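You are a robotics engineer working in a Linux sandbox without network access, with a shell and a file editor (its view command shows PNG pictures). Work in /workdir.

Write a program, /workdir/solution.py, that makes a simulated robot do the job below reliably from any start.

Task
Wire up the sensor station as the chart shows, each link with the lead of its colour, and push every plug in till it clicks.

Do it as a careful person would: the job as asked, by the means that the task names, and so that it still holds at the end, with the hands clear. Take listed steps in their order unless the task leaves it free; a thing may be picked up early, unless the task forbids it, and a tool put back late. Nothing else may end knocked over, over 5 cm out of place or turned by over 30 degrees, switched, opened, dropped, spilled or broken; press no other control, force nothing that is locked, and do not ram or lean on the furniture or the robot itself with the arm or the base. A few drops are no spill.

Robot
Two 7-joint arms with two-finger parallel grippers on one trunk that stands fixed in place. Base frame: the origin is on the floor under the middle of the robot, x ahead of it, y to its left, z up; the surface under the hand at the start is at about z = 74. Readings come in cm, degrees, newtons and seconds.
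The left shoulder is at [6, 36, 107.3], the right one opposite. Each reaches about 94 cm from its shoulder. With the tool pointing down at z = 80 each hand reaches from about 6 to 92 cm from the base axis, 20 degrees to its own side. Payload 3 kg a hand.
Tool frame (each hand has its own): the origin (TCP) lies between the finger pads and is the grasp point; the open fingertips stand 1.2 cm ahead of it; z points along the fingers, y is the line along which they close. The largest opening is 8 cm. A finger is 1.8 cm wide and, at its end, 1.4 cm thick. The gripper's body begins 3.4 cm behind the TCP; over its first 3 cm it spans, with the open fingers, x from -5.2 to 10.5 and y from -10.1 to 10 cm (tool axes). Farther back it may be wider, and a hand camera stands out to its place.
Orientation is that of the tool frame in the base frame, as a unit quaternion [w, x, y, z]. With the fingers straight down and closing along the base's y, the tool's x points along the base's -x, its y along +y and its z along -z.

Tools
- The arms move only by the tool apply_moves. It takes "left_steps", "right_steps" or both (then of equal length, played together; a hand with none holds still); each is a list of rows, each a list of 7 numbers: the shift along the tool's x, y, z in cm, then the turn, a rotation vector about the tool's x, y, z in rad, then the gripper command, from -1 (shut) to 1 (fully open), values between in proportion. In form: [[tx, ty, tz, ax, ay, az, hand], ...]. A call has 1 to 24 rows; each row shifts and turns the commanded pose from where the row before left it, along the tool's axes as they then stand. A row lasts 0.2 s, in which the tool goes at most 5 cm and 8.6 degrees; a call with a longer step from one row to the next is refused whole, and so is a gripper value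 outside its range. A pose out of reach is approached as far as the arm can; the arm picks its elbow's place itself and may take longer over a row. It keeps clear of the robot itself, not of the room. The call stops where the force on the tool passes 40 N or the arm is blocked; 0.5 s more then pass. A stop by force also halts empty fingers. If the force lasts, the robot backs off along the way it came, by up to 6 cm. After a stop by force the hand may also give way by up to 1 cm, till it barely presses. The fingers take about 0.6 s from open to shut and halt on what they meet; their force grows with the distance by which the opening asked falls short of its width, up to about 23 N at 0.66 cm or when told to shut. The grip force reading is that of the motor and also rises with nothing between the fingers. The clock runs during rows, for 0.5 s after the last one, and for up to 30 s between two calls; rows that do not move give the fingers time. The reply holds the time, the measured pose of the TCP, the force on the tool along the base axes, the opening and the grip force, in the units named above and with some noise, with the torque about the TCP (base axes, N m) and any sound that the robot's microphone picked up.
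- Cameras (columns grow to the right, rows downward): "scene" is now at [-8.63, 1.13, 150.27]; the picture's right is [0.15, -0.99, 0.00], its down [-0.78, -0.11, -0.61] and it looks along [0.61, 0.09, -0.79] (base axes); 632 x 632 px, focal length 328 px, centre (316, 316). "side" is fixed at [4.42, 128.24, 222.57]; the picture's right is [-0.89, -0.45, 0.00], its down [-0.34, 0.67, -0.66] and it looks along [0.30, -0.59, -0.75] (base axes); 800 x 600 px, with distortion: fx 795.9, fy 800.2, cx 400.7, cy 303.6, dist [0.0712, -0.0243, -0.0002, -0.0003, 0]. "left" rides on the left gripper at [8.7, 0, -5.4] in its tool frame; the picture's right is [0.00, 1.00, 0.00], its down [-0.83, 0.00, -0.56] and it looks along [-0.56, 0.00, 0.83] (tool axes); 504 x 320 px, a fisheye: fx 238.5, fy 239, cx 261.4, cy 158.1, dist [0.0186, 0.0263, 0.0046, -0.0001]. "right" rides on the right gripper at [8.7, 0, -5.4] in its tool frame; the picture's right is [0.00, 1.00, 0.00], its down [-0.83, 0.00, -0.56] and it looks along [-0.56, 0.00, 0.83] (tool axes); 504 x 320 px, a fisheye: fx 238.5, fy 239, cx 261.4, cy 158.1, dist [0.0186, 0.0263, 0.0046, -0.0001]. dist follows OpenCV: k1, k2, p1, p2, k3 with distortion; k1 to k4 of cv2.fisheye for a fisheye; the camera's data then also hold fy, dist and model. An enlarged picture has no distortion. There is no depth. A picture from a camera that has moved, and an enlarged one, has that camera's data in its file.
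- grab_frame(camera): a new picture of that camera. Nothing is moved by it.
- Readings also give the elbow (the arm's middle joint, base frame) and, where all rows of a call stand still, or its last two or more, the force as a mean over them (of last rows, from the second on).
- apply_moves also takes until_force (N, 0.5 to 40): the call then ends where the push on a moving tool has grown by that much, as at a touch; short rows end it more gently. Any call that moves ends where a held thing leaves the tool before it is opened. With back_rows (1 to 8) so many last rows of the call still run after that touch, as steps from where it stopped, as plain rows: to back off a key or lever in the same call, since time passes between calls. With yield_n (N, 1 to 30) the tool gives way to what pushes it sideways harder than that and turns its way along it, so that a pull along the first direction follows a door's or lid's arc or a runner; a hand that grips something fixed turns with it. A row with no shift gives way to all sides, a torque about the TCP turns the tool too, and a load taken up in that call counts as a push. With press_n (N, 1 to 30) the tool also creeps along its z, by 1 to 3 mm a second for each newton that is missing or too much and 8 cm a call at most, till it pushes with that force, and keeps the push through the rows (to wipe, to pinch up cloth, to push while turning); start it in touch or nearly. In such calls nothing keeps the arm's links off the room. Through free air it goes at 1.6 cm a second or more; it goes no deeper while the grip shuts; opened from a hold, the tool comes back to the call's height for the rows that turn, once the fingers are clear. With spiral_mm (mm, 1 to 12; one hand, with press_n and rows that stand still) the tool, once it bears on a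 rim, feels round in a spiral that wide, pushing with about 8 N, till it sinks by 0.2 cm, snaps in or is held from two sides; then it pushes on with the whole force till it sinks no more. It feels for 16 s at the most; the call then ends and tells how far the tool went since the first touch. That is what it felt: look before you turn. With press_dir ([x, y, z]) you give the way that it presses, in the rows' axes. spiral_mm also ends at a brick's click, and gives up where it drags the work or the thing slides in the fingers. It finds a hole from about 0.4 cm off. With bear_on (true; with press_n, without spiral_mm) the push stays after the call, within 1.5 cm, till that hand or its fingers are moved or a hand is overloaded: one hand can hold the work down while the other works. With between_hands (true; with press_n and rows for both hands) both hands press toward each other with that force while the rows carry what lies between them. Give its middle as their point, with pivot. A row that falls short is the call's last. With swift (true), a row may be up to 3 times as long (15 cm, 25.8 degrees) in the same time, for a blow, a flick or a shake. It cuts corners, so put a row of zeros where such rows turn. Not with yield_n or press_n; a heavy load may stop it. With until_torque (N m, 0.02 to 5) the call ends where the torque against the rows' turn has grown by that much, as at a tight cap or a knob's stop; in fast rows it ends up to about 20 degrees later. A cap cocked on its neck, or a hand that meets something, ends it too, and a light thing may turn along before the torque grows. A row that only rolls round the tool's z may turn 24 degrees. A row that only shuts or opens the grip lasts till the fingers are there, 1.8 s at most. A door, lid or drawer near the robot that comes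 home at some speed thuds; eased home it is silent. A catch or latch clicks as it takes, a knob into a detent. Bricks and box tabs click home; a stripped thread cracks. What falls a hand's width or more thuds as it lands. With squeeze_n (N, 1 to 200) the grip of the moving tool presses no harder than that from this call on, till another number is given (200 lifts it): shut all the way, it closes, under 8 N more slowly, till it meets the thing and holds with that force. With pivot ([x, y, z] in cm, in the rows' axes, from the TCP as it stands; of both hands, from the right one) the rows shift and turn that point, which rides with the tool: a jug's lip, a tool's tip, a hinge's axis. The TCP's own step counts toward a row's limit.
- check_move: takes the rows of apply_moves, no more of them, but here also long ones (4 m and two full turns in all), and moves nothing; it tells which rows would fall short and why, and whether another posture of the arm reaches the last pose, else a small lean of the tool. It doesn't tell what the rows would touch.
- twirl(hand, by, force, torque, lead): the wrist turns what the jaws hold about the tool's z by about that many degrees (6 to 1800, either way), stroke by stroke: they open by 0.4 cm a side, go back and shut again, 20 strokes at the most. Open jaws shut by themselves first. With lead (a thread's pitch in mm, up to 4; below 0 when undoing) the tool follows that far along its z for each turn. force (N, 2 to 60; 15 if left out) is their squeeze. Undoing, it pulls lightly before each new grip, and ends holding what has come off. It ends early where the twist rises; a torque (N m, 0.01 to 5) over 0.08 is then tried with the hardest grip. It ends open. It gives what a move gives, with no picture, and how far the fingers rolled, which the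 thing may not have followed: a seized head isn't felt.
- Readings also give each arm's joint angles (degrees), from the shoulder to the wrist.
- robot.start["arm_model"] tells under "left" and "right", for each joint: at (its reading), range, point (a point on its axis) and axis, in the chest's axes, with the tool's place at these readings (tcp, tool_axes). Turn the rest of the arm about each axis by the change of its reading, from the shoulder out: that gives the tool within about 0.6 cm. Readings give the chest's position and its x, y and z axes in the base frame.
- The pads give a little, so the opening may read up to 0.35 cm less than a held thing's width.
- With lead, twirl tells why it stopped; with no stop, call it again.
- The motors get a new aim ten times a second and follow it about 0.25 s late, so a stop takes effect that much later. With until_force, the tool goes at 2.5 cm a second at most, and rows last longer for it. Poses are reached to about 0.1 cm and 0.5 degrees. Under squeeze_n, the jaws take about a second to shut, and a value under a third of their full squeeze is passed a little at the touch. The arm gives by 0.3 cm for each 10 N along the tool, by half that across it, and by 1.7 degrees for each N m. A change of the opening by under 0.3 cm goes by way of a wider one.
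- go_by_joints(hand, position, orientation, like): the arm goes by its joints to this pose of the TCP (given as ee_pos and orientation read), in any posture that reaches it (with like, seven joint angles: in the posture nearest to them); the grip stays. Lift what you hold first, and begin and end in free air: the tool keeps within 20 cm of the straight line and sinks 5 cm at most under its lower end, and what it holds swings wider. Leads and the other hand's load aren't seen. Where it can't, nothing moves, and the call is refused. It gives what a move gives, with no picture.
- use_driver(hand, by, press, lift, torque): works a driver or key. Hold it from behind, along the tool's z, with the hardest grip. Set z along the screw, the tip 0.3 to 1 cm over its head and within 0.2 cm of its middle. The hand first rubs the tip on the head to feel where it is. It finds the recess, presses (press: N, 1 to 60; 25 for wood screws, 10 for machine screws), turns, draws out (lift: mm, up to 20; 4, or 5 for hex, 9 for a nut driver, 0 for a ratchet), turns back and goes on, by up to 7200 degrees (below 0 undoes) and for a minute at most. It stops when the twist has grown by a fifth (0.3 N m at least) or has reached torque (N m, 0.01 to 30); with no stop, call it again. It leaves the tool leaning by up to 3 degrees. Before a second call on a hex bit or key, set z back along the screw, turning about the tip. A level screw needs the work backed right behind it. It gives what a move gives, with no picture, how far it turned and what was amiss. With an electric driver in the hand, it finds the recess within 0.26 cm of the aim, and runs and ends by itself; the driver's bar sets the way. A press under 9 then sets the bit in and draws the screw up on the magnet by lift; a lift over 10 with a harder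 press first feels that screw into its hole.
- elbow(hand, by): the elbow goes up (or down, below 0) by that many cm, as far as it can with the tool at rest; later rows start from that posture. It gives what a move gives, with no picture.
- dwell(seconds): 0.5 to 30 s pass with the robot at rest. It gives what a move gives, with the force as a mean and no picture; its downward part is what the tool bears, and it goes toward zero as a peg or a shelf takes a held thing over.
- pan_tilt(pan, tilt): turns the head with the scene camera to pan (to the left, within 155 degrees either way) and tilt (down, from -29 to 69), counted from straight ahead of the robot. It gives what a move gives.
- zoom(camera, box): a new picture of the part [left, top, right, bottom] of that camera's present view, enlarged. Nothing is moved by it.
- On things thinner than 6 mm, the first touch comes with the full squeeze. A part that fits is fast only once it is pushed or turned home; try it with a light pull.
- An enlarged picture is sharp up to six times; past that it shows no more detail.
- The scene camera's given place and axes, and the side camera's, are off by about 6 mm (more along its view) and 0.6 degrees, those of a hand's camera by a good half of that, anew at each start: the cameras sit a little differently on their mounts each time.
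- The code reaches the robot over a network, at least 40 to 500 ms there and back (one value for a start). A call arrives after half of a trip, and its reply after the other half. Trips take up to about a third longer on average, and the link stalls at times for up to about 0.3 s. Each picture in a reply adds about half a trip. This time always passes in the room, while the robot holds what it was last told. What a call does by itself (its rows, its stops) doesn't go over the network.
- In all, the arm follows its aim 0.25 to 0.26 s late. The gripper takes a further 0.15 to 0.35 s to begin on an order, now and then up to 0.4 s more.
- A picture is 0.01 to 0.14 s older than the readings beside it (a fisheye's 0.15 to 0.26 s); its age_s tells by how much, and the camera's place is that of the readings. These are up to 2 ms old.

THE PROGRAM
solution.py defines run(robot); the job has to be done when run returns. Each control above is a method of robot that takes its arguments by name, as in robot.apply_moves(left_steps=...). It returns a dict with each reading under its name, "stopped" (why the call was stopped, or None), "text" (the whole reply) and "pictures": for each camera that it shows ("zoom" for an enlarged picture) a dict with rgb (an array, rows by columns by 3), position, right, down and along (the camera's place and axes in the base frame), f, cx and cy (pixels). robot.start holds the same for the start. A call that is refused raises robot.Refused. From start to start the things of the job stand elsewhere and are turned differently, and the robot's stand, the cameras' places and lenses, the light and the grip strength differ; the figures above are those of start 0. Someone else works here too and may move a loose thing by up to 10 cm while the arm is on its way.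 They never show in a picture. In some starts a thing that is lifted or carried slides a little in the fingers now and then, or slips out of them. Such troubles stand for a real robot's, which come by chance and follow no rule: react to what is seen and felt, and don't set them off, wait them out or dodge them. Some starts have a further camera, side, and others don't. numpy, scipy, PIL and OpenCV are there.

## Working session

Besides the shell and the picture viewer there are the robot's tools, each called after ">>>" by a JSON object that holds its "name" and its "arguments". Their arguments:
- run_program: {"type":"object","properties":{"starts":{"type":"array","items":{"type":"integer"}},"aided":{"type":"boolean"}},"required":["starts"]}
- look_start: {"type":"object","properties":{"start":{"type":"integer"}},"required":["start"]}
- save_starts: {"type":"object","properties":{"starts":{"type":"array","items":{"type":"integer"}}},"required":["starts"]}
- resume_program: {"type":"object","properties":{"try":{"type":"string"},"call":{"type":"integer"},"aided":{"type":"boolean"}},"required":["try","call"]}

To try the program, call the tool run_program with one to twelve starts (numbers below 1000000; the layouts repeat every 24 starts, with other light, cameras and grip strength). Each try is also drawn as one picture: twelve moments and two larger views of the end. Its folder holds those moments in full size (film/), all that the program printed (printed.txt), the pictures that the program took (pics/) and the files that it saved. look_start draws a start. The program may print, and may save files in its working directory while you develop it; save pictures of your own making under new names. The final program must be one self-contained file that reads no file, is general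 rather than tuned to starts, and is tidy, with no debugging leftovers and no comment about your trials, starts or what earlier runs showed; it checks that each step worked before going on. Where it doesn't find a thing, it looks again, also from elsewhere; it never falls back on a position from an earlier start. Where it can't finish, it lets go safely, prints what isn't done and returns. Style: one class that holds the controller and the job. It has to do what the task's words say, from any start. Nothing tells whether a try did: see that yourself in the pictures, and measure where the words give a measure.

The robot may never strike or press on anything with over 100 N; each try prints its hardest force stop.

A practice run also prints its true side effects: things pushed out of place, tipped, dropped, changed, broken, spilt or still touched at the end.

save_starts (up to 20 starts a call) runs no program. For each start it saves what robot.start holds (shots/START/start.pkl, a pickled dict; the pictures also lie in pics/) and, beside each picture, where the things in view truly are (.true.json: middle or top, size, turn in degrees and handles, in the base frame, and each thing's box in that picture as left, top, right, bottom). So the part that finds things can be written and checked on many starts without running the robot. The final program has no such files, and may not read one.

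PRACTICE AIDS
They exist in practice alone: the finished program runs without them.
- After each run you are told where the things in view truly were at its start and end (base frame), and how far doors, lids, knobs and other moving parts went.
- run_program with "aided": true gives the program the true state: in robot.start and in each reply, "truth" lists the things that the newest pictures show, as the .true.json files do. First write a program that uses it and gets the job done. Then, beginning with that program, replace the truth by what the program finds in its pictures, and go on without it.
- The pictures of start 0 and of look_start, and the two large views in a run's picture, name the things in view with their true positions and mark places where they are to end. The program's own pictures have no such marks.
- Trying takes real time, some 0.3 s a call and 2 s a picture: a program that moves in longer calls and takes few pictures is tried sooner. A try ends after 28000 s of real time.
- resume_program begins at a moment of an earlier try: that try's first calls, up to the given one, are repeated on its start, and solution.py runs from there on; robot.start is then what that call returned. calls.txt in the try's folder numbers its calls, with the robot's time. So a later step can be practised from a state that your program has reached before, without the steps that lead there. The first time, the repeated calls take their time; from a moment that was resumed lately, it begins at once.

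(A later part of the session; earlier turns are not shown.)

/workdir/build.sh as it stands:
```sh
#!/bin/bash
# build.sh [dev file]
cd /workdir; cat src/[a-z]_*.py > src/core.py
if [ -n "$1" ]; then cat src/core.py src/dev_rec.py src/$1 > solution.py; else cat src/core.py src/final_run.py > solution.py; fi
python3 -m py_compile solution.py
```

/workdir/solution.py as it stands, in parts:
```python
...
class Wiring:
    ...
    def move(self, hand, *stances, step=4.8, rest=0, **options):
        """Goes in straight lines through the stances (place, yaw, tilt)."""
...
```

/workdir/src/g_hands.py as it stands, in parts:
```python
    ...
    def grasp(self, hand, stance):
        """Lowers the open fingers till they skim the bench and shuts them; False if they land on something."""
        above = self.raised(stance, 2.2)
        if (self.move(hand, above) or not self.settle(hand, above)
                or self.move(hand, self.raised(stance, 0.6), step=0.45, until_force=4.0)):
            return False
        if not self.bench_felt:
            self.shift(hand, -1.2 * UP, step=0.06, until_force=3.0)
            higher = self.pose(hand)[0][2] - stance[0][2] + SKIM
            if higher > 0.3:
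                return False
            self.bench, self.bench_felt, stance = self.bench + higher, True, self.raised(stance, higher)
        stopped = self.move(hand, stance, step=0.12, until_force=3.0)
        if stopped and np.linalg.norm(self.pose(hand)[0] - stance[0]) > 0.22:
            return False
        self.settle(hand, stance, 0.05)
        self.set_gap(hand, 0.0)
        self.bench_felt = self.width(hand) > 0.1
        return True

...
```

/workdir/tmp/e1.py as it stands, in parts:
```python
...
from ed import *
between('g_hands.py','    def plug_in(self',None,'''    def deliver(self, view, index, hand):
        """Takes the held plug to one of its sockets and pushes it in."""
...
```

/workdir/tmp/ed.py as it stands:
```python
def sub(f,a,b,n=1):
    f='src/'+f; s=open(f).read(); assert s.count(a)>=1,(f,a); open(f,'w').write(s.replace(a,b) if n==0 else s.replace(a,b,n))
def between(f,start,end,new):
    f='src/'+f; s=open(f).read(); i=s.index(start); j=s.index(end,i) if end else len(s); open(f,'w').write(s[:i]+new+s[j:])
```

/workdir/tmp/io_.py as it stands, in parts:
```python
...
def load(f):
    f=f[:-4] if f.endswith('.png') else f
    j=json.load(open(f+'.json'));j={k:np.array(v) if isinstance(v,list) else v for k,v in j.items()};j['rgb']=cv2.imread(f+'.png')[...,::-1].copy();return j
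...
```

```bash
cd /workdir && python3 - <<'E'
import pickle,glob,numpy as np
L=pickle.load(open('runs/034_start249/log.pkl','rb'))
for i in range(231,240):
    n,kw,r=L[i]
    if n!='apply_moves': print(i,n); continue
    h='right'; st=np.array(kw[h+'_steps'])
    T=r.get('truth') or []; T=T['things'] if isinstance(T,dict) else T
    print(i,round(r['time'],1),len(st),np.round(st.sum(0)[:3],2),kw.get('until_force'),r[h+'_ee_pos'],r[h+'_force'],r[h+'_gripper_width'],r[h+'_joint angles'],(r['stopped'] or '')[:260])
# all the last descents
z=[];n40=0
for f in sorted(glob.glob('runs/03[014]_*/log.pkl')):
    L=pickle.load(open(f,'rb'))
    for i,(n,kw,r) in enumerate(L):
        if kw.get('until_force')==3.0:
            h='left' if 'left_steps' in kw else 'right'; z.append((r[h+'_ee_pos'][2],bool(r['stopped']),len(kw[h+'_steps'])))
        if '40 N' in (r.get('stopped') or ''): print(f,i)
z=np.array(z); k=z[:,2]<12; print(k.sum(),'last descents, stopped',z[k,1].sum(),'feel',(~k).sum())
E
```

```text
231 668.3 1 [-0.19 -0.13  0.03] None [70.14, -35.61, 77.81] [-0.2, 0.3, 0.0] 2.43 [16.6, 40.5, -15.4, 114.9, -2.2, 12.0, 40.2] 
232 669.3 1 [ 0.03 -0.06  0.04] None [70.13, -35.66, 77.66] [-0.6, 0.7, -0.4] 2.43 [16.8, 40.7, -15.5, 114.5, -2.0, 12.9, 40.6] 
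233 670.4 1 [ 0.01 -0.03 -0.07] None [70.15, -35.74, 77.84] [-0.4, -0.1, -0.4] 2.43 [16.5, 40.4, -15.4, 114.9, -2.2, 12.0, 40.1] 
234 672.0 4 [0.59 0.02 1.59] 4.0 [70.01, -35.75, 76.22] [0.1, -0.4, -0.2] 2.43 [16.2, 42.5, -15.0, 114.3, -1.9, 10.5, 40.2] 
235 674.2 6 [0.18 0.1  0.65] 3.0 [69.99, -35.57, 75.45] [-0.2, 0.3, -0.3] 2.43 [16.3, 43.6, -14.9, 113.9, -1.8, 10.0, 40.5] stopped in row 6 (right hand): the force on the tool passed its limit at 40 N (the readings are from after the stop); the commanded pose is now the measured one
236 675.3 1 [-0.12 -0.03 -0.04] None [69.99, -35.66, 75.44] [0.3, 0.4, 0.4] 2.43 [16.2, 43.6, -14.9, 113.9, -1.8, 9.9, 40.4] 
237 676.3 1 [-0.08  0.03 -0.06] None [70.11, -35.66, 75.55] [1.0, -0.7, 0.7] 2.43 [16.2, 43.6, -14.9, 113.7, -1.8, 10.1, 40.3] 
238 678.5 5 [0. 0. 0.] None [70.11, -35.65, 75.54] [0.1, -1.5, -0.6] 1.36 [16.1, 43.6, -14.8, 113.4, -1.8, 10.9, 40.2] 
239 697.8 24 [  6.87  16.13 -20.9 ] 6.0 [56.84, -16.47, 93.45] [-0.2, -0.3, -0.7] 1.35 [26.3, 6.4, -5.5, 138.3, -16.7, 20.3, 36.1] 
runs/034_start249/log.pkl 235
369 last descents, stopped 9.0 feel 30
```

```bash
cd /workdir && python3 - <<'E'
import sys; sys.path[:0]=['tmp']
from ed import *
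sub('g_hands.py','self.move(hand, stance, step=0.12, until_force=3.0)','self.move(hand, stance, step=0.06, until_force=3.0)')
E
./build.sh && awk 'length>120{print FILENAME": "FNR}' solution.py; (python3 -m pyflakes solution.py 2>&1 | head -3); cp solution.py solution_035.bak; cp -r src src_035; tail -6 solution.py; grep -nE 'truth|pickle|open\(|print\(' solution.py
```

```text
python3.13: No module named pyflakes
                    self.put_down(hand)
            self.park()


def run(robot):
    Wiring(robot).work()
1327:            print("The station is wired as the chart shows; every plug has clicked.")
1330:            print(f"Not done: {trouble}. Links of the chart not wired, counted from the top: {left or 'all'}.")
```

>>> {"name": "run_program", "arguments": {"starts": [7221,7222,9600,9601,9602,9603,9604,9605,9606,9607,9608,9609]}}

```text
start 7221: the program ran to its end; ended at 945 s after 356 calls; force stops 0; side effects: none; picture: runs/035_start7221/film.png
truly, at the start (base frame, cm): orange lead middle [79.6, 41.8, 74.3]; orange plug middle [93.2, 44.4, 74.7], turned 91.0 degrees; orange plug middle [93.2, 40.0, 74.7], turned 91.0 degrees; grey lead middle [64.1, 41.8, 74.4]; grey plug middle [76.8, 47.6, 74.7], turned 105.0 degrees; grey plug middle [77.9, 42.3, 74.8], turned 103.0 degrees; purple lead middle [75.4, -29.1, 74.3]; purple plug middle [84.7, -19.0, 74.7], turned 128.0 degrees; purple plug middle [87.4, -22.4, 74.7], turned 128.0 degrees; green lead middle [59.7, -37.8, 74.3]; green plug middle [72.4, -32.8, 74.8], turned 102.0 degrees; green plug middle [73.3, -37.1, 74.7], turned 102.0 degrees
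truly, at the end (base frame, cm): orange lead middle [57.4, 22.0, 78.5]; orange plug middle [67.3, 12.6, 77.9], turned 86.0 degrees; orange plug middle [67.3, 33.0, 77.9], turned -90.0 degrees; grey lead middle [55.6, 19.0, 76.3]; grey plug middle [67.3, 17.8, 78.0], turned 90.0 degrees; grey plug middle [67.2, 25.6, 78.0], turned -91.0 degrees; purple lead middle [56.5, 2.3, 76.8]; purple plug middle [67.4, -5.5, 78.0], turned -90.0 degrees; purple plug middle [67.3, 2.2, 78.0], turned 90.0 degrees; green lead middle [56.3, -2.9, 75.9]; green plug middle [67.3, 7.4, 78.0], turned 88.0 degrees; green plug middle [67.3, -13.0, 77.9], turned 90.0 degrees
The station is wired as the chart shows; every plug has clicked.

start 7222: the program ran to its end; ended at 916 s after 386 calls; force stops 0; side effects: none; picture: runs/035_start7222/film.png
truly, at the start (base frame, cm): orange lead middle [75.0, 54.6, 74.3]; orange plug middle [88.7, 52.9, 74.7], turned 74.0 degrees; orange plug middle [87.4, 48.7, 74.7], turned 73.0 degrees; grey lead middle [60.9, 37.2, 74.3]; grey plug middle [72.7, 44.3, 74.7], turned 112.0 degrees; grey plug middle [74.4, 40.2, 74.7], turned 112.0 degrees; purple lead middle [67.9, -18.7, 74.3]; purple plug middle [81.6, -19.8, 74.7], turned 77.0 degrees; purple plug middle [80.5, -24.1, 74.7], turned 76.0 degrees; green lead middle [80.2, -34.6, 74.3]; green plug middle [92.7, -29.1, 74.7], turned 104.0 degrees; green plug middle [93.9, -33.4, 74.7], turned 104.0 degrees
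truly, at the end (base frame, cm): orange lead middle [56.6, 23.0, 75.8]; orange plug middle [67.3, 12.6, 78.0], turned 90.0 degrees; orange plug middle [67.3, 33.0, 78.0], turned 90.0 degrees; grey lead middle [56.4, 17.7, 76.8]; grey plug middle [67.3, 17.8, 78.0], turned 90.0 degrees; grey plug middle [67.3, 25.5, 78.0], turned -90.0 degrees; purple lead middle [55.0, -2.3, 75.9]; purple plug middle [67.2, -5.5, 77.9], turned -90.0 degrees; purple plug middle [67.3, 2.2, 78.1], turned -80.0 degrees; green lead middle [56.6, -2.5, 75.7]; green plug middle [67.3, 7.4, 78.1], turned 119.0 degrees; green plug middle [67.4, -13.0, 78.0], turned 90.0 degrees
The station is wired as the chart shows; every plug has clicked.

start 9600: the program ran to its end; ended at 943 s after 362 calls; force stops 0; side effects: none; picture: runs/035_start9600/film.png
truly, at the start (base frame, cm): orange lead middle [53.9, 57.6, 74.2]; orange plug middle [67.6, 58.3, 74.7], turned 84.0 degrees; orange plug middle [67.1, 54.0, 74.7], turned 84.0 degrees; grey lead middle [69.8, 42.9, 74.3]; grey plug middle [81.8, 49.5, 74.7], turned 110.0 degrees; grey plug middle [83.3, 45.4, 74.7], turned 109.0 degrees; purple lead middle [70.2, -26.0, 74.3]; purple plug middle [82.1, -19.1, 74.7], turned 113.0 degrees; purple plug middle [83.7, -23.1, 74.7], turned 110.0 degrees; green lead middle [61.5, -34.7, 74.3]; green plug middle [74.8, -32.6, 74.7], turned 94.0 degrees; green plug middle [75.0, -34.1, 74.7], turned 97.0 degrees
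truly, at the end (base frame, cm): orange lead middle [56.3, 22.6, 76.7]; orange plug middle [67.3, 33.0, 78.0], turned 90.0 degrees; orange plug middle [67.3, 12.7, 78.1], turned -86.0 degrees; grey lead middle [55.3, 19.5, 76.2]; grey plug middle [67.3, 17.8, 78.0], turned 91.0 degrees; grey plug middle [67.3, 25.5, 78.0], turned -90.0 degrees; purple lead middle [55.2, -0.8, 76.1]; purple plug middle [67.3, -5.4, 78.0], turned -91.0 degrees; purple plug middle [67.3, 2.2, 78.0], turned -93.0 degrees; green lead middle [56.9, -2.4, 75.7]; green plug middle [67.3, 7.4, 77.9], turned 90.0 degrees; green plug middle [67.3, -13.0, 78.0], turned 89.0 degrees
The station is wired as the chart shows; every plug has clicked.

start 9601: the program ran to its end; ended at 765 s after 321 calls; force stops 0; side effects: none; picture: runs/035_start9601/film.png
truly, at the start (base frame, cm): orange lead middle [58.2, 46.6, 74.3]; orange plug middle [71.8, 48.6, 74.7], turned 89.0 degrees; orange plug middle [71.8, 44.2, 74.7], turned 89.0 degrees; grey lead middle [79.6, 29.3, 74.3]; grey plug middle [92.1, 33.5, 74.7], turned 111.0 degrees; grey plug middle [93.6, 29.3, 74.7], turned 111.0 degrees; purple lead middle [58.4, -36.4, 74.3]; purple plug middle [71.6, -32.3, 74.7], turned 98.0 degrees; purple plug middle [72.2, -36.7, 74.7], turned 98.0 degrees; green lead middle [67.5, -49.0, 74.3]; green plug middle [79.5, -42.3, 74.7], turned 110.0 degrees; green plug middle [81.0, -46.4, 74.7], turned 110.0 degrees
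truly, at the end (base frame, cm): orange lead middle [56.3, 12.5, 76.9]; orange plug middle [67.3, 23.0, 78.0], turned 90.0 degrees; orange plug middle [67.3, 2.6, 78.0], turned -90.0 degrees; grey lead middle [54.8, 11.0, 75.6]; grey plug middle [67.3, 7.8, 78.0], turned 90.0 degrees; grey plug middle [67.3, 15.6, 78.1], turned -92.0 degrees; purple lead middle [55.2, -14.1, 75.7]; purple plug middle [67.4, -7.8, 78.0], turned -90.0 degrees; purple plug middle [67.3, -15.5, 78.0], turned -89.0 degrees; green lead middle [56.5, -12.6, 76.0]; green plug middle [67.3, -2.6, 78.0], turned 90.0 degrees; green plug middle [67.3, -23.0, 78.0], turned 90.0 degrees
The station is wired as the chart shows; every plug has clicked.

start 9602: the program ran to its end; ended at 887 s after 371 calls; force stops 0; side effects: none; picture: runs/035_start9602/film.png
truly, at the start (base frame, cm): orange lead middle [61.1, 67.5, 74.3]; orange plug middle [73.6, 61.7, 74.7], turned 56.0 degrees; orange plug middle [71.1, 58.0, 74.7], turned 56.0 degrees; grey lead middle [76.5, 47.1, 74.3]; grey plug middle [88.4, 54.1, 74.7], turned 111.0 degrees; grey plug middle [90.0, 50.0, 74.7], turned 111.0 degrees; purple lead middle [61.3, -9.8, 74.3]; purple plug middle [74.5, -13.6, 74.7], turned 65.0 degrees; purple plug middle [72.6, -17.6, 74.7], turned 65.0 degrees; green lead middle [78.0, -25.5, 74.3]; green plug middle [91.0, -21.1, 74.7], turned 99.0 degrees; green plug middle [91.7, -25.5, 74.7], turned 99.0 degrees
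truly, at the end (base frame, cm): orange lead middle [61.8, 27.4, 76.5]; orange plug middle [72.3, 17.6, 78.0], turned -90.0 degrees; orange plug middle [72.3, 38.0, 78.0], turned -90.0 degrees; grey lead middle [59.4, 27.9, 75.3]; grey plug middle [72.3, 30.5, 78.0], turned -90.0 degrees; grey plug middle [72.3, 22.8, 78.0], turned -90.0 degrees; purple lead middle [59.9, 2.2, 75.5]; purple plug middle [72.3, 7.2, 77.9], turned -90.0 degrees; purple plug middle [72.3, -0.5, 77.9], turned -86.0 degrees; green lead middle [63.2, 3.3, 76.4]; green plug middle [72.3, -7.9, 78.0], turned -90.0 degrees; green plug middle [72.3, 12.4, 78.0], turned 89.0 degrees
The station is wired as the chart shows; every plug has clicked.

start 9603: the program ran to its end; ended at 1311 s after 481 calls; force stops 0; side effects: none; picture: runs/035_start9603/film.png
truly, at the start (base frame, cm): orange lead middle [72.3, 56.5, 74.3]; orange plug middle [84.3, 63.1, 74.7], turned 110.0 degrees; orange plug middle [85.8, 59.0, 74.7], turned 109.0 degrees; grey lead middle [77.6, 44.4, 74.3]; grey plug middle [89.8, 49.2, 74.7], turned 115.0 degrees; grey plug middle [91.6, 45.2, 74.7], turned 115.0 degrees; purple lead middle [77.6, -13.6, 76.1]; purple plug middle [89.5, -8.3, 74.7], turned 103.0 degrees; purple plug middle [90.5, -12.5, 74.7], turned 103.0 degrees; green lead middle [62.6, -19.5, 74.3]; green plug middle [75.5, -24.0, 74.7], turned 61.0 degrees; green plug middle [73.4, -27.9, 74.7], turned 61.0 degrees
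truly, at the end (base frame, cm): orange lead middle [56.3, 27.7, 75.9]; orange plug middle [67.3, 38.0, 78.0], turned 91.0 degrees; orange plug middle [67.3, 17.6, 77.9], turned -92.0 degrees; grey lead middle [55.2, 25.9, 75.8]; grey plug middle [67.3, 30.5, 78.0], turned 89.0 degrees; grey plug middle [67.3, 22.8, 78.0], turned -89.0 degrees; purple lead middle [55.6, 4.4, 76.4]; purple plug middle [67.3, -0.5, 78.0], turned -91.0 degrees; purple plug middle [67.3, 7.2, 78.1], turned 91.0 degrees; green lead middle [56.9, 2.5, 76.3]; green plug middle [67.3, 12.4, 78.0], turned -90.0 degrees; green plug middle [67.4, -8.0, 78.0], turned 90.0 degrees
The station is wired as the chart shows; every plug has clicked.

start 9604: the program ran to its end; ended at 770 s after 312 calls; force stops 0; side effects: none; picture: runs/035_start9604/film.png
truly, at the start (base frame, cm): orange lead middle [61.0, 59.8, 74.3]; orange plug middle [73.7, 54.5, 74.7], turned 58.0 degrees; orange plug middle [71.3, 50.7, 74.7], turned 58.0 degrees; grey lead middle [66.9, 34.4, 74.3]; grey plug middle [80.2, 38.2, 74.7], turned 97.0 degrees; grey plug middle [80.7, 33.8, 74.7], turned 97.0 degrees; purple lead middle [76.8, -28.2, 74.3]; purple plug middle [90.1, -24.8, 74.7], turned 95.0 degrees; purple plug middle [90.5, -29.2, 74.7], turned 95.0 degrees; green lead middle [64.5, -41.4, 74.3]; green plug middle [76.5, -34.7, 74.7], turned 110.0 degrees; green plug middle [78.0, -38.8, 74.7], turned 110.0 degrees; wiring chart middle [94.6, 5.3, 95.3], turned -90.0 degrees
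truly, at the end (base frame, cm): orange lead middle [56.3, 17.6, 76.5]; orange plug middle [67.3, 28.0, 78.0], turned 90.0 degrees; orange plug middle [67.2, 7.6, 78.0], turned -90.0 degrees; grey lead middle [55.3, 14.4, 76.1]; grey plug middle [67.3, 12.8, 78.0], turned 90.0 degrees; grey plug middle [67.3, 20.5, 78.0], turned -90.0 degrees; purple lead middle [55.1, -6.3, 75.9]; purple plug middle [67.3, -10.5, 78.0], turned -90.0 degrees; purple plug middle [67.3, -2.8, 78.1], turned 100.0 degrees; green lead middle [56.4, -7.5, 76.1]; green plug middle [67.3, 2.4, 78.0], turned -90.0 degrees; green plug middle [67.3, -18.0, 78.0], turned 90.0 degrees
The station is wired as the chart shows; every plug has clicked.

start 9605: the program ran to its end; ended at 915 s after 373 calls; force stops 0; side effects: none; picture: runs/035_start9605/film.png
truly, at the start (base frame, cm): orange lead middle [77.8, 48.4, 74.3]; orange plug middle [89.7, 53.8, 74.7], turned 117.0 degrees; orange plug middle [91.7, 49.8, 74.7], turned 117.0 degrees; grey lead middle [62.6, 42.7, 74.3]; grey plug middle [76.2, 44.5, 74.7], turned 88.0 degrees; grey plug middle [76.1, 40.1, 74.7], turned 88.0 degrees; purple lead middle [66.2, -28.4, 74.6]; purple plug middle [77.1, -20.2, 74.8], turned 114.0 degrees; purple plug middle [79.7, -25.1, 74.8], turned 115.0 degrees; green lead middle [74.5, -29.1, 74.4]; green plug middle [87.3, -31.4, 74.7], turned 66.0 degrees; green plug middle [87.2, -36.1, 74.7], turned 70.0 degrees
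truly, at the end (base frame, cm): orange lead middle [57.4, 21.1, 76.1]; orange plug middle [67.3, 12.6, 78.0], turned -90.0 degrees; orange plug middle [67.3, 33.0, 78.0], turned 90.0 degrees; grey lead middle [60.3, 15.5, 76.4]; grey plug middle [67.3, 17.8, 78.0], turned 90.0 degrees; grey plug middle [67.3, 25.5, 78.0], turned -90.0 degrees; purple lead middle [60.2, 5.7, 76.8]; purple plug middle [67.4, -5.5, 78.0], turned -90.0 degrees; purple plug middle [67.3, 2.2, 78.0], turned 90.0 degrees; green lead middle [56.9, -2.1, 76.1]; green plug middle [67.4, -13.0, 78.0], turned -90.0 degrees; green plug middle [67.3, 7.4, 78.0], turned 93.0 degrees
The station is wired as the chart shows; every plug has clicked.

start 9606: the program ran to its end; ended at 1514 s after 517 calls; force stops 0; side effects: none; picture: runs/035_start9606/film.png
truly, at the start (base frame, cm): orange lead middle [57.8, 57.8, 74.3]; orange plug middle [71.6, 58.1, 74.7], turned 82.0 degrees; orange plug middle [71.0, 53.7, 74.7], turned 82.0 degrees; grey lead middle [73.4, 42.3, 74.3]; grey plug middle [86.3, 47.0, 74.7], turned 101.0 degrees; grey plug middle [87.1, 42.7, 74.7], turned 101.0 degrees; purple lead middle [69.1, -19.6, 74.3]; purple plug middle [82.9, -20.4, 74.7], turned 74.0 degrees; purple plug middle [81.7, -24.6, 74.7], turned 73.0 degrees; green lead middle [70.4, -33.6, 74.3]; green plug middle [83.9, -31.1, 74.7], turned 91.0 degrees; green plug middle [84.0, -35.5, 74.7], turned 91.0 degrees; wiring chart middle [94.5, 10.4, 95.3], turned -88.0 degrees
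truly, at the end (base frame, cm): orange lead middle [56.2, 22.5, 76.4]; orange plug middle [67.3, 33.0, 77.9], turned 90.0 degrees; orange plug middle [67.3, 12.6, 78.0], turned -90.0 degrees; grey lead middle [55.0, 20.6, 75.3]; grey plug middle [67.3, 25.5, 77.9], turned 90.0 degrees; grey plug middle [67.3, 17.8, 78.0], turned -90.0 degrees; purple lead middle [55.1, 0.1, 77.5]; purple plug middle [67.3, -5.5, 78.0], turned -89.0 degrees; purple plug middle [67.3, 2.2, 78.0], turned -90.0 degrees; green lead middle [57.3, -2.5, 77.1]; green plug middle [67.3, -13.0, 77.9], turned -90.0 degrees; green plug middle [67.3, 7.4, 77.9], turned 90.0 degrees
The station is wired as the chart shows; every plug has clicked.

start 9607: the program ran to its end; ended at 1159 s after 427 calls; force stops 0; side effects: none; picture: runs/035_start9607/film.png
truly, at the start (base frame, cm): orange lead middle [68.7, 45.6, 74.3]; orange plug middle [78.6, 55.0, 74.7], turned 120.0 degrees; orange plug middle [81.3, 51.5, 74.7], turned 126.0 degrees; grey lead middle [60.8, 43.2, 74.5]; grey plug middle [75.3, 43.5, 74.8], turned 83.0 degrees; grey plug middle [72.8, 37.3, 74.7], turned 82.0 degrees; purple lead middle [76.7, -21.0, 74.3]; purple plug middle [88.1, -16.3, 74.7], turned 91.0 degrees; purple plug middle [91.6, -20.2, 74.7], turned 100.0 degrees; green lead middle [75.0, -28.5, 74.4]; green plug middle [87.7, -33.6, 74.7], turned 60.0 degrees; green plug middle [85.5, -37.3, 74.7], turned 58.0 degrees
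truly, at the end (base frame, cm): orange lead middle [60.3, 22.8, 75.8]; orange plug middle [67.3, 12.6, 77.9], turned -90.0 degrees; orange plug middle [67.3, 33.0, 78.0], turned -90.0 degrees; grey lead middle [55.2, 21.4, 75.5]; grey plug middle [67.4, 17.8, 78.0], turned -90.0 degrees; grey plug middle [67.3, 25.5, 78.0], turned -90.0 degrees; purple lead middle [54.9, -0.4, 76.0]; purple plug middle [67.3, -5.5, 78.0], turned -90.0 degrees; purple plug middle [67.3, 2.2, 77.9], turned 90.0 degrees; green lead middle [56.5, -2.4, 76.0]; green plug middle [67.3, 7.4, 78.0], turned -89.0 degrees; green plug middle [67.3, -13.0, 78.0], turned 89.0 degrees
The station is wired as the chart shows; every plug has clicked.

start 9608: the program ran to its end; ended at 1174 s after 455 calls; force stops 0; side effects: none; picture: runs/035_start9608/film.png
truly, at the start (base frame, cm): orange lead middle [77.5, 43.2, 74.3]; orange plug middle [91.0, 41.4, 74.7], turned 77.0 degrees; orange plug middle [90.0, 37.1, 74.7], turned 77.0 degrees; grey lead middle [53.7, 43.7, 74.2]; grey plug middle [67.4, 42.1, 74.7], turned 75.0 degrees; grey plug middle [66.2, 37.9, 74.7], turned 75.0 degrees; purple lead middle [73.7, -19.1, 74.3]; purple plug middle [87.6, -18.3, 74.7], turned 77.0 degrees; purple plug middle [86.6, -22.6, 74.7], turned 77.0 degrees; green lead middle [67.5, -29.6, 74.3]; green plug middle [80.1, -35.1, 74.7], turned 57.0 degrees; green plug middle [77.7, -38.8, 74.7], turned 57.0 degrees
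truly, at the end (base frame, cm): orange lead middle [57.1, 22.2, 76.3]; orange plug middle [67.3, 12.6, 78.0], turned -91.0 degrees; orange plug middle [67.3, 33.0, 78.0], turned -90.0 degrees; grey lead middle [55.2, 24.1, 75.5]; grey plug middle [67.3, 17.8, 78.0], turned 90.0 degrees; grey plug middle [67.3, 25.5, 78.0], turned 91.0 degrees; purple lead middle [57.4, 3.4, 77.1]; purple plug middle [67.3, 2.2, 78.1], turned -91.0 degrees; purple plug middle [67.3, -5.5, 78.0], turned 90.0 degrees; green lead middle [56.0, -3.3, 76.9]; green plug middle [67.3, -12.9, 77.9], turned 89.0 degrees; green plug middle [67.3, 7.4, 78.0], turned 90.0 degrees
The station is wired as the chart shows; every plug has clicked.

start 9609: the program ran to its end; ended at 744 s after 307 calls; force stops 0; side effects: none; picture: runs/035_start9609/film.png
truly, at the start (base frame, cm): orange lead middle [60.8, 55.9, 74.3]; orange plug middle [74.6, 55.0, 74.7], turned 77.0 degrees; orange plug middle [73.6, 50.7, 74.7], turned 77.0 degrees; grey lead middle [72.7, 46.4, 74.3]; grey plug middle [86.2, 43.4, 74.7], turned 64.0 degrees; grey plug middle [84.3, 39.4, 74.7], turned 64.0 degrees; purple lead middle [78.3, -20.9, 74.3]; purple plug middle [92.0, -21.9, 74.7], turned 77.0 degrees; purple plug middle [91.0, -26.2, 74.7], turned 77.0 degrees; green lead middle [62.9, -37.7, 74.3]; green plug middle [75.1, -31.5, 74.7], turned 107.0 degrees; green plug middle [76.5, -35.7, 74.7], turned 107.0 degrees
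truly, at the end (base frame, cm): orange lead middle [56.4, 22.4, 76.3]; orange plug middle [67.3, 33.0, 78.0], turned 90.0 degrees; orange plug middle [67.3, 12.6, 78.0], turned -90.0 degrees; grey lead middle [55.4, 24.0, 76.4]; grey plug middle [67.3, 25.5, 78.0], turned -89.0 degrees; grey plug middle [67.3, 17.8, 78.0], turned -90.0 degrees; purple lead middle [54.4, -2.7, 77.7]; purple plug middle [67.3, 2.2, 77.9], turned -89.0 degrees; purple plug middle [67.3, -5.5, 78.0], turned -90.0 degrees; green lead middle [57.0, -3.0, 77.1]; green plug middle [67.3, 7.4, 78.0], turned -90.0 degrees; green plug middle [67.3, -13.0, 78.0], turned 90.0 degrees
The station is wired as the chart shows; every plug has clicked.
```

>>> {"name": "run_program", "arguments": {"starts": [9610,9611,9612,9613,9614,9615,9616,9617,9618,9619,9620,9623]}}

```text
start 9610: the program ran to its end; ended at 797 s after 311 calls; force stops 0; side effects: none; picture: runs/036_start9610/film.png
truly, at the start (base frame, cm): orange lead middle [58.6, 53.3, 74.3]; orange plug middle [72.4, 53.6, 74.7], turned 82.0 degrees; orange plug middle [71.7, 49.3, 74.7], turned 82.0 degrees; grey lead middle [75.8, 40.7, 74.3]; grey plug middle [88.4, 45.7, 74.7], turned 107.0 degrees; grey plug middle [89.7, 41.5, 74.7], turned 107.0 degrees; purple lead middle [80.4, -14.1, 77.4]; purple plug middle [90.3, -21.2, 74.7], turned 56.0 degrees; purple plug middle [87.8, -24.9, 74.7], turned 56.0 degrees; green lead middle [59.8, -28.5, 74.3]; green plug middle [72.5, -33.6, 74.7], turned 59.0 degrees; green plug middle [70.3, -37.4, 74.7], turned 59.0 degrees; wiring chart middle [95.0, 9.4, 95.3], turned -89.0 degrees
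truly, at the end (base frame, cm): orange lead middle [56.2, 22.7, 76.7]; orange plug middle [67.3, 33.0, 78.0], turned 90.0 degrees; orange plug middle [67.3, 12.6, 78.1], turned -89.0 degrees; grey lead middle [55.1, 20.2, 75.9]; grey plug middle [67.3, 25.5, 78.0], turned 90.0 degrees; grey plug middle [67.3, 17.8, 78.1], turned -90.0 degrees; purple lead middle [55.3, -1.3, 75.5]; purple plug middle [67.3, -5.5, 78.0], turned -90.0 degrees; purple plug middle [67.3, 2.2, 78.0], turned 88.0 degrees; green lead middle [56.3, -2.8, 76.4]; green plug middle [67.3, 7.4, 78.0], turned -90.0 degrees; green plug middle [67.3, -13.0, 77.9], turned 90.0 degrees
The station is wired as the chart shows; every plug has clicked.

start 9611: the program ran to its end; ended at 1004 s after 385 calls; force stops 0; side effects: none; picture: runs/036_start9611/film.png
truly, at the start (base frame, cm): orange lead middle [78.8, 41.1, 74.3]; orange plug middle [90.0, 42.4, 74.7], turned 118.0 degrees; orange plug middle [92.1, 38.5, 74.7], turned 118.0 degrees; grey lead middle [60.5, 40.7, 74.3]; grey plug middle [74.2, 40.1, 74.7], turned 78.0 degrees; grey plug middle [73.3, 35.8, 74.7], turned 78.0 degrees; purple lead middle [59.9, -29.2, 74.3]; purple plug middle [72.9, -24.9, 74.7], turned 99.0 degrees; purple plug middle [73.6, -29.2, 74.7], turned 99.0 degrees; green lead middle [56.6, -44.2, 74.3]; green plug middle [69.8, -40.6, 74.7], turned 96.0 degrees; green plug middle [70.3, -44.9, 74.7], turned 96.0 degrees; wiring chart middle [94.4, 5.5, 95.3], turned -89.0 degrees
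truly, at the end (base frame, cm): orange lead middle [58.8, 14.4, 77.1]; orange plug middle [67.3, 7.6, 77.9], turned -90.0 degrees; orange plug middle [67.3, 28.0, 78.0], turned 91.0 degrees; grey lead middle [59.6, 10.2, 76.9]; grey plug middle [67.3, 20.5, 78.0], turned 90.0 degrees; grey plug middle [67.3, 12.9, 78.1], turned -93.0 degrees; purple lead middle [55.0, -5.5, 75.6]; purple plug middle [67.3, -2.8, 78.1], turned 93.0 degrees; purple plug middle [67.3, -10.5, 78.0], turned 91.0 degrees; green lead middle [56.5, -7.7, 77.3]; green plug middle [67.3, -18.0, 78.0], turned -90.0 degrees; green plug middle [67.3, 2.4, 78.0], turned 90.0 degrees
The station is wired as the chart shows; every plug has clicked.

start 9612: the program ran to its end; ended at 1716 s after 655 calls; force stops 0; side effects: none; picture: runs/036_start9612/film.png
truly, at the start (base frame, cm): orange lead middle [60.5, 50.4, 74.3]; orange plug middle [71.5, 58.7, 74.7], turned 118.0 degrees; orange plug middle [73.6, 54.8, 74.7], turned 118.0 degrees; grey lead middle [57.9, 35.7, 74.3]; grey plug middle [70.3, 41.6, 74.7], turned 107.0 degrees; grey plug middle [71.6, 37.4, 74.7], turned 106.0 degrees; purple lead middle [61.1, -19.2, 74.3]; purple plug middle [74.5, -22.4, 74.7], turned 67.0 degrees; purple plug middle [72.8, -26.5, 74.7], turned 67.0 degrees; green lead middle [72.5, -42.0, 74.3]; green plug middle [82.5, -32.6, 74.7], turned 124.0 degrees; green plug middle [85.0, -36.3, 74.7], turned 124.0 degrees
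truly, at the end (base frame, cm): orange lead middle [56.3, 22.7, 75.7]; orange plug middle [67.3, 33.0, 78.0], turned 90.0 degrees; orange plug middle [67.3, 12.6, 78.0], turned -86.0 degrees; grey lead middle [55.0, 22.8, 76.7]; grey plug middle [67.3, 17.8, 78.0], turned -93.0 degrees; grey plug middle [67.3, 25.5, 78.0], turned 90.0 degrees; purple lead middle [55.7, -0.5, 75.3]; purple plug middle [67.3, -5.5, 78.0], turned 90.0 degrees; purple plug middle [67.3, 2.2, 78.0], turned -90.0 degrees; green lead middle [56.6, -2.9, 75.8]; green plug middle [67.3, -13.0, 77.9], turned 91.0 degrees; green plug middle [67.3, 7.4, 78.0], turned 90.0 degrees
The station is wired as the chart shows; every plug has clicked.

start 9613: the program ran to its end; ended at 4105 s after 1427 calls; force stops 0; side effects: none; picture: runs/036_start9613/film.png
truly, at the start (base frame, cm): orange lead middle [76.0, 55.8, 74.3]; orange plug middle [87.9, 60.2, 74.7], turned 118.0 degrees; orange plug middle [90.0, 56.3, 74.7], turned 118.0 degrees; grey lead middle [66.2, 50.7, 74.3]; grey plug middle [79.9, 50.0, 74.7], turned 78.0 degrees; grey plug middle [79.0, 45.7, 74.7], turned 78.0 degrees; purple lead middle [57.2, -14.5, 74.3]; purple plug middle [70.7, -11.8, 74.7], turned 91.0 degrees; purple plug middle [70.8, -16.1, 74.7], turned 92.0 degrees; green lead middle [76.2, -18.7, 74.3]; green plug middle [90.1, -17.4, 74.7], turned 68.0 degrees; green plug middle [88.5, -21.5, 74.7], turned 68.0 degrees
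truly, at the end (base frame, cm): orange lead middle [57.8, 26.0, 75.6]; orange plug middle [67.3, 17.6, 78.0], turned -89.0 degrees; orange plug middle [67.3, 38.0, 78.0], turned 90.0 degrees; grey lead middle [54.9, 26.5, 75.6]; grey plug middle [67.3, 22.9, 78.0], turned -91.0 degrees; grey plug middle [67.3, 30.5, 78.0], turned -90.0 degrees; purple lead middle [61.4, 10.6, 76.8]; purple plug middle [67.3, -0.5, 78.0], turned -90.0 degrees; purple plug middle [67.3, 7.3, 78.0], turned 89.0 degrees; green lead middle [70.7, -14.2, 75.8]; green plug middle [78.7, -28.8, 74.8], turned -19.0 degrees; green plug middle [67.3, -7.9, 78.1], turned -89.0 degrees
Not done: the plugs would not go in. Links of the chart not wired, counted from the top: [4].

start 9614: the program ran to its end; ended at 750 s after 314 calls; force stops 0; side effects: none; picture: runs/036_start9614/film.png
truly, at the start (base frame, cm): orange lead middle [63.0, 57.4, 74.3]; orange plug middle [76.5, 60.1, 74.7], turned 92.0 degrees; orange plug middle [76.7, 55.7, 74.7], turned 92.0 degrees; grey lead middle [78.9, 41.4, 74.3]; grey plug middle [92.6, 43.0, 74.7], turned 87.0 degrees; grey plug middle [92.3, 38.5, 74.7], turned 87.0 degrees; purple lead middle [78.9, -18.0, 76.0]; purple plug middle [91.3, -13.1, 74.7], turned 96.0 degrees; purple plug middle [91.8, -17.5, 74.7], turned 96.0 degrees; green lead middle [60.5, -29.1, 74.3]; green plug middle [73.1, -34.5, 74.7], turned 58.0 degrees; green plug middle [70.8, -38.2, 74.7], turned 58.0 degrees; wiring chart middle [94.2, 9.0, 95.3], turned -90.0 degrees
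truly, at the end (base frame, cm): orange lead middle [56.9, 22.9, 76.9]; orange plug middle [67.3, 33.0, 78.0], turned 90.0 degrees; orange plug middle [67.3, 12.6, 78.0], turned -90.0 degrees; grey lead middle [54.7, 23.1, 77.1]; grey plug middle [67.3, 25.5, 78.1], turned -89.0 degrees; grey plug middle [67.3, 17.8, 78.0], turned -90.0 degrees; purple lead middle [55.4, -3.2, 75.6]; purple plug middle [67.3, 2.2, 78.0], turned -90.0 degrees; purple plug middle [67.3, -5.5, 78.0], turned -91.0 degrees; green lead middle [56.7, -2.7, 77.7]; green plug middle [67.3, 7.4, 78.1], turned -90.0 degrees; green plug middle [67.3, -13.0, 78.0], turned 89.0 degrees
The station is wired as the chart shows; every plug has clicked.

start 9615: the program ran to its end; ended at 979 s after 399 calls; force stops 0; side effects: none; picture: runs/036_start9615/film.png
truly, at the start (base frame, cm): orange lead middle [59.1, 49.2, 74.4]; orange plug middle [72.5, 53.6, 74.7], turned 98.0 degrees; orange plug middle [72.5, 48.6, 74.8], turned 101.0 degrees; grey lead middle [73.5, 48.1, 74.3]; grey plug middle [87.2, 47.2, 74.7], turned 81.0 degrees; grey plug middle [86.3, 43.1, 74.7], turned 78.0 degrees; purple lead middle [55.0, -22.5, 74.2]; purple plug middle [68.3, -18.8, 74.7], turned 96.0 degrees; purple plug middle [68.8, -23.1, 74.7], turned 96.0 degrees; green lead middle [77.8, -32.2, 74.3]; green plug middle [89.7, -25.3, 74.7], turned 111.0 degrees; green plug middle [91.3, -29.4, 74.7], turned 111.0 degrees; wiring chart middle [94.4, 10.0, 95.3], turned -90.0 degrees
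truly, at the end (base frame, cm): orange lead middle [57.9, 21.6, 75.8]; orange plug middle [67.3, 12.7, 78.1], turned -95.0 degrees; orange plug middle [67.3, 33.0, 78.0], turned -90.0 degrees; grey lead middle [54.8, 21.7, 75.4]; grey plug middle [67.3, 17.8, 78.0], turned 90.0 degrees; grey plug middle [67.3, 25.5, 77.9], turned -90.0 degrees; purple lead middle [57.4, 3.6, 77.0]; purple plug middle [67.3, -5.5, 78.0], turned -90.0 degrees; purple plug middle [67.3, 2.2, 78.0], turned 89.0 degrees; green lead middle [60.6, -1.6, 75.8]; green plug middle [67.3, -13.0, 78.0], turned -90.0 degrees; green plug middle [67.3, 7.4, 78.0], turned 91.0 degrees
The station is wired as the chart shows; every plug has clicked.

start 9616: the program ran to its end; ended at 913 s after 360 calls; force stops 0; side effects: none; picture: runs/036_start9616/film.png
truly, at the start (base frame, cm): orange lead middle [76.5, 48.5, 74.3]; orange plug middle [88.9, 54.6, 74.7], turned 109.0 degrees; orange plug middle [90.0, 50.3, 74.7], turned 103.0 degrees; grey lead middle [77.6, 39.8, 74.3]; grey plug middle [91.1, 42.5, 74.7], turned 93.0 degrees; grey plug middle [91.1, 38.0, 74.7], turned 88.0 degrees; purple lead middle [72.1, -20.0, 74.3]; purple plug middle [85.8, -19.0, 74.7], turned 85.0 degrees; purple plug middle [85.4, -23.4, 74.7], turned 85.0 degrees; green lead middle [57.9, -35.8, 74.3]; green plug middle [69.8, -29.0, 74.7], turned 110.0 degrees; green plug middle [71.4, -33.2, 74.7], turned 110.0 degrees; wiring chart middle [94.4, 10.0, 95.3], turned -90.0 degrees
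truly, at the end (base frame, cm): orange lead middle [56.2, 22.7, 76.4]; orange plug middle [67.3, 33.0, 78.0], turned 91.0 degrees; orange plug middle [67.3, 12.6, 78.0], turned -91.0 degrees; grey lead middle [54.9, 20.9, 75.4]; grey plug middle [67.3, 25.5, 78.0], turned 90.0 degrees; grey plug middle [67.3, 17.8, 78.0], turned -90.0 degrees; purple lead middle [55.9, 2.2, 76.6]; purple plug middle [67.3, -5.5, 78.0], turned -90.0 degrees; purple plug middle [67.3, 2.2, 78.0], turned -91.0 degrees; green lead middle [56.6, -2.6, 77.3]; green plug middle [67.3, 7.4, 77.9], turned -89.0 degrees; green plug middle [67.3, -13.0, 78.0], turned 90.0 degrees
The station is wired as the chart shows; every plug has clicked.

start 9617: the program ran to its end; ended at 1791 s after 862 calls; force stops 0; side effects: none; picture: runs/036_start9617/film.png
truly, at the start (base frame, cm): orange lead middle [55.0, 63.9, 74.2]; orange plug middle [69.0, 63.5, 74.7], turned 83.0 degrees; orange plug middle [67.7, 59.5, 74.7], turned 79.0 degrees; grey lead middle [57.8, 57.6, 74.3]; grey plug middle [70.6, 53.0, 74.7], turned 61.0 degrees; grey plug middle [68.6, 49.1, 74.7], turned 58.0 degrees; purple lead middle [62.3, -15.7, 74.3]; purple plug middle [74.9, -10.0, 74.7], turned 105.0 degrees; purple plug middle [76.0, -14.3, 74.7], turned 105.0 degrees; green lead middle [75.6, -32.0, 74.3]; green plug middle [86.1, -23.3, 74.7], turned 120.0 degrees; green plug middle [88.4, -27.1, 74.7], turned 120.0 degrees
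truly, at the end (base frame, cm): orange lead middle [62.8, 57.2, 74.7]; orange plug middle [70.8, 67.4, 74.8], turned -144.0 degrees; orange plug middle [60.3, 50.6, 74.8], turned 90.0 degrees; grey lead middle [54.9, 30.5, 75.5]; grey plug middle [67.3, 35.5, 78.0], turned 90.0 degrees; grey plug middle [67.3, 27.8, 78.0], turned -90.0 degrees; purple lead middle [58.2, 14.5, 76.9]; purple plug middle [67.3, 4.5, 78.0], turned -89.0 degrees; purple plug middle [67.3, 12.2, 78.0], turned 90.0 degrees; green lead middle [56.4, 7.4, 76.4]; green plug middle [67.3, 17.4, 78.0], turned -90.0 degrees; green plug middle [67.3, -3.0, 78.0], turned 90.0 degrees
Not done: the plugs would not go in. Links of the chart not wired, counted from the top: [1].

start 9618: the program ran to its end; ended at 1088 s after 413 calls; force stops 0; side effects: none; picture: runs/036_start9618/film.png
truly, at the start (base frame, cm): orange lead middle [55.1, 68.7, 74.2]; orange plug middle [68.2, 64.7, 74.7], turned 64.0 degrees; orange plug middle [66.3, 60.8, 74.7], turned 64.0 degrees; grey lead middle [64.8, 57.7, 74.3]; grey plug middle [78.1, 53.6, 74.7], turned 59.0 degrees; grey plug middle [75.8, 49.8, 74.7], turned 59.0 degrees; purple lead middle [58.8, -7.7, 74.3]; purple plug middle [71.9, -11.7, 74.7], turned 64.0 degrees; purple plug middle [69.9, -15.7, 74.7], turned 64.0 degrees; green lead middle [75.9, -16.2, 74.3]; green plug middle [88.0, -11.4, 74.7], turned 64.0 degrees; green plug middle [86.0, -15.4, 74.7], turned 64.0 degrees; wiring chart middle [94.4, 20.0, 95.3], turned -90.0 degrees
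truly, at the end (base frame, cm): orange lead middle [56.9, 32.1, 75.8]; orange plug middle [67.3, 43.0, 78.0], turned 91.0 degrees; orange plug middle [67.3, 22.6, 78.1], turned -79.0 degrees; grey lead middle [54.9, 32.1, 75.6]; grey plug middle [67.3, 27.8, 78.1], turned -92.0 degrees; grey plug middle [67.3, 35.5, 78.0], turned -90.0 degrees; purple lead middle [55.5, 11.1, 76.0]; purple plug middle [67.3, 4.5, 78.0], turned -90.0 degrees; purple plug middle [67.3, 12.2, 78.1], turned 91.0 degrees; green lead middle [56.6, 8.4, 77.2]; green plug middle [67.3, -3.0, 78.1], turned 90.0 degrees; green plug middle [67.3, 17.4, 78.1], turned -90.0 degrees
The station is wired as the chart shows; every plug has clicked.

start 9619: the program ran to its end; ended at 1029 s after 386 calls; force stops 0; side effects: none; picture: runs/036_start9619/film.png
truly, at the start (base frame, cm): orange lead middle [59.2, 46.6, 74.3]; orange plug middle [68.7, 56.5, 74.7], turned 127.0 degrees; orange plug middle [71.4, 52.9, 74.7], turned 127.0 degrees; grey lead middle [78.7, 40.7, 74.3]; grey plug middle [92.3, 42.3, 74.7], turned 88.0 degrees; grey plug middle [92.1, 37.9, 74.7], turned 88.0 degrees; purple lead middle [75.3, -28.1, 74.4]; purple plug middle [86.8, -20.3, 74.7], turned 112.0 degrees; purple plug middle [88.3, -24.5, 74.7], turned 118.0 degrees; green lead middle [75.6, -35.1, 74.6]; green plug middle [89.3, -34.2, 74.7], turned -85.0 degrees; green plug middle [88.3, -38.2, 74.8], turned -107.0 degrees
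truly, at the end (base frame, cm): orange lead middle [56.3, 22.6, 76.5]; orange plug middle [67.3, 33.0, 78.0], turned 90.0 degrees; orange plug middle [67.3, 12.6, 78.0], turned -90.0 degrees; grey lead middle [54.8, 21.8, 75.6]; grey plug middle [67.3, 25.5, 78.0], turned -90.0 degrees; grey plug middle [67.3, 17.8, 78.0], turned -90.0 degrees; purple lead middle [55.4, 0.8, 76.9]; purple plug middle [67.4, -5.5, 78.0], turned -90.0 degrees; purple plug middle [67.3, 2.3, 78.1], turned 90.0 degrees; green lead middle [55.2, -3.5, 77.0]; green plug middle [67.3, 7.4, 78.0], turned -95.0 degrees; green plug middle [67.3, -12.9, 78.0], turned 89.0 degrees
The station is wired as the chart shows; every plug has clicked.

start 9620: the program ran to its end; ended at 59 s after 55 calls; force stops 0; side effects: none; picture: runs/036_start9620/film.png
truly, at the start (base frame, cm): orange lead middle [81.7, 43.5, 74.3]; orange plug middle [92.7, 41.8, 74.7], turned 105.0 degrees; orange plug middle [93.9, 37.6, 74.7], turned 105.0 degrees; grey lead middle [64.5, 38.9, 74.3]; grey plug middle [77.8, 42.7, 74.7], turned 97.0 degrees; grey plug middle [78.3, 38.3, 74.7], turned 97.0 degrees; purple lead middle [70.4, -24.0, 74.3]; purple plug middle [83.2, -19.1, 74.7], turned 102.0 degrees; purple plug middle [84.1, -23.4, 74.7], turned 102.0 degrees; green lead middle [60.6, -37.4, 74.3]; green plug middle [73.6, -33.0, 74.7], turned 100.0 degrees; green plug middle [74.3, -37.3, 74.7], turned 100.0 degrees
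truly, at the end (base frame, cm): orange lead middle [81.7, 43.5, 74.3]; orange plug middle [92.7, 41.8, 74.7], turned 105.0 degrees; orange plug middle [93.9, 37.6, 74.7], turned 105.0 degrees; grey lead middle [64.5, 38.9, 74.3]; grey plug middle [77.8, 42.7, 74.7], turned 97.0 degrees; purple lead middle [70.4, -24.0, 74.3]; purple plug middle [83.2, -19.1, 74.7], turned 102.0 degrees; purple plug middle [84.1, -23.4, 74.7], turned 102.0 degrees; green lead middle [60.6, -37.4, 74.3]; green plug middle [73.6, -33.0, 74.7], turned 100.0 degrees; green plug middle [74.3, -37.3, 74.7], turned 100.0 degrees
Not done: the left hand's camera does not find the sockets. Links of the chart not wired, counted from the top: [1, 2, 3, 4].

start 9623: the program ran to its end; ended at 886 s after 347 calls; force stops 0; side effects: none; picture: runs/036_start9623/film.png
truly, at the start (base frame, cm): orange lead middle [60.3, 50.2, 74.3]; orange plug middle [72.8, 44.5, 74.7], turned 57.0 degrees; orange plug middle [70.4, 40.8, 74.7], turned 57.0 degrees; grey lead middle [62.2, 32.4, 74.3]; grey plug middle [75.9, 31.9, 74.7], turned 79.0 degrees; grey plug middle [75.1, 27.6, 74.7], turned 79.0 degrees; purple lead middle [65.7, -33.9, 74.3]; purple plug middle [79.0, -30.7, 74.7], turned 94.0 degrees; purple plug middle [79.3, -35.1, 74.7], turned 94.0 degrees; green lead middle [80.1, -37.3, 74.3]; green plug middle [93.8, -36.9, 74.7], turned 56.0 degrees; green plug middle [91.4, -40.5, 74.7], turned 56.0 degrees
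truly, at the end (base frame, cm): orange lead middle [61.4, 12.5, 76.7]; orange plug middle [72.3, 23.0, 78.0], turned 90.0 degrees; orange plug middle [72.3, 2.6, 78.0], turned -87.0 degrees; grey lead middle [59.6, 10.3, 76.0]; grey plug middle [72.3, 7.8, 78.0], turned 90.0 degrees; grey plug middle [72.3, 15.5, 77.9], turned -90.0 degrees; purple lead middle [64.4, -5.8, 76.7]; purple plug middle [72.3, -7.8, 78.0], turned -90.0 degrees; purple plug middle [72.3, -15.5, 78.0], turned 89.0 degrees; green lead middle [62.8, -8.9, 76.1]; green plug middle [72.3, -23.0, 78.0], turned -90.0 degrees; green plug middle [72.3, -2.6, 78.0], turned -90.0 degrees
The station is wired as the chart shows; every plug has clicked.
```

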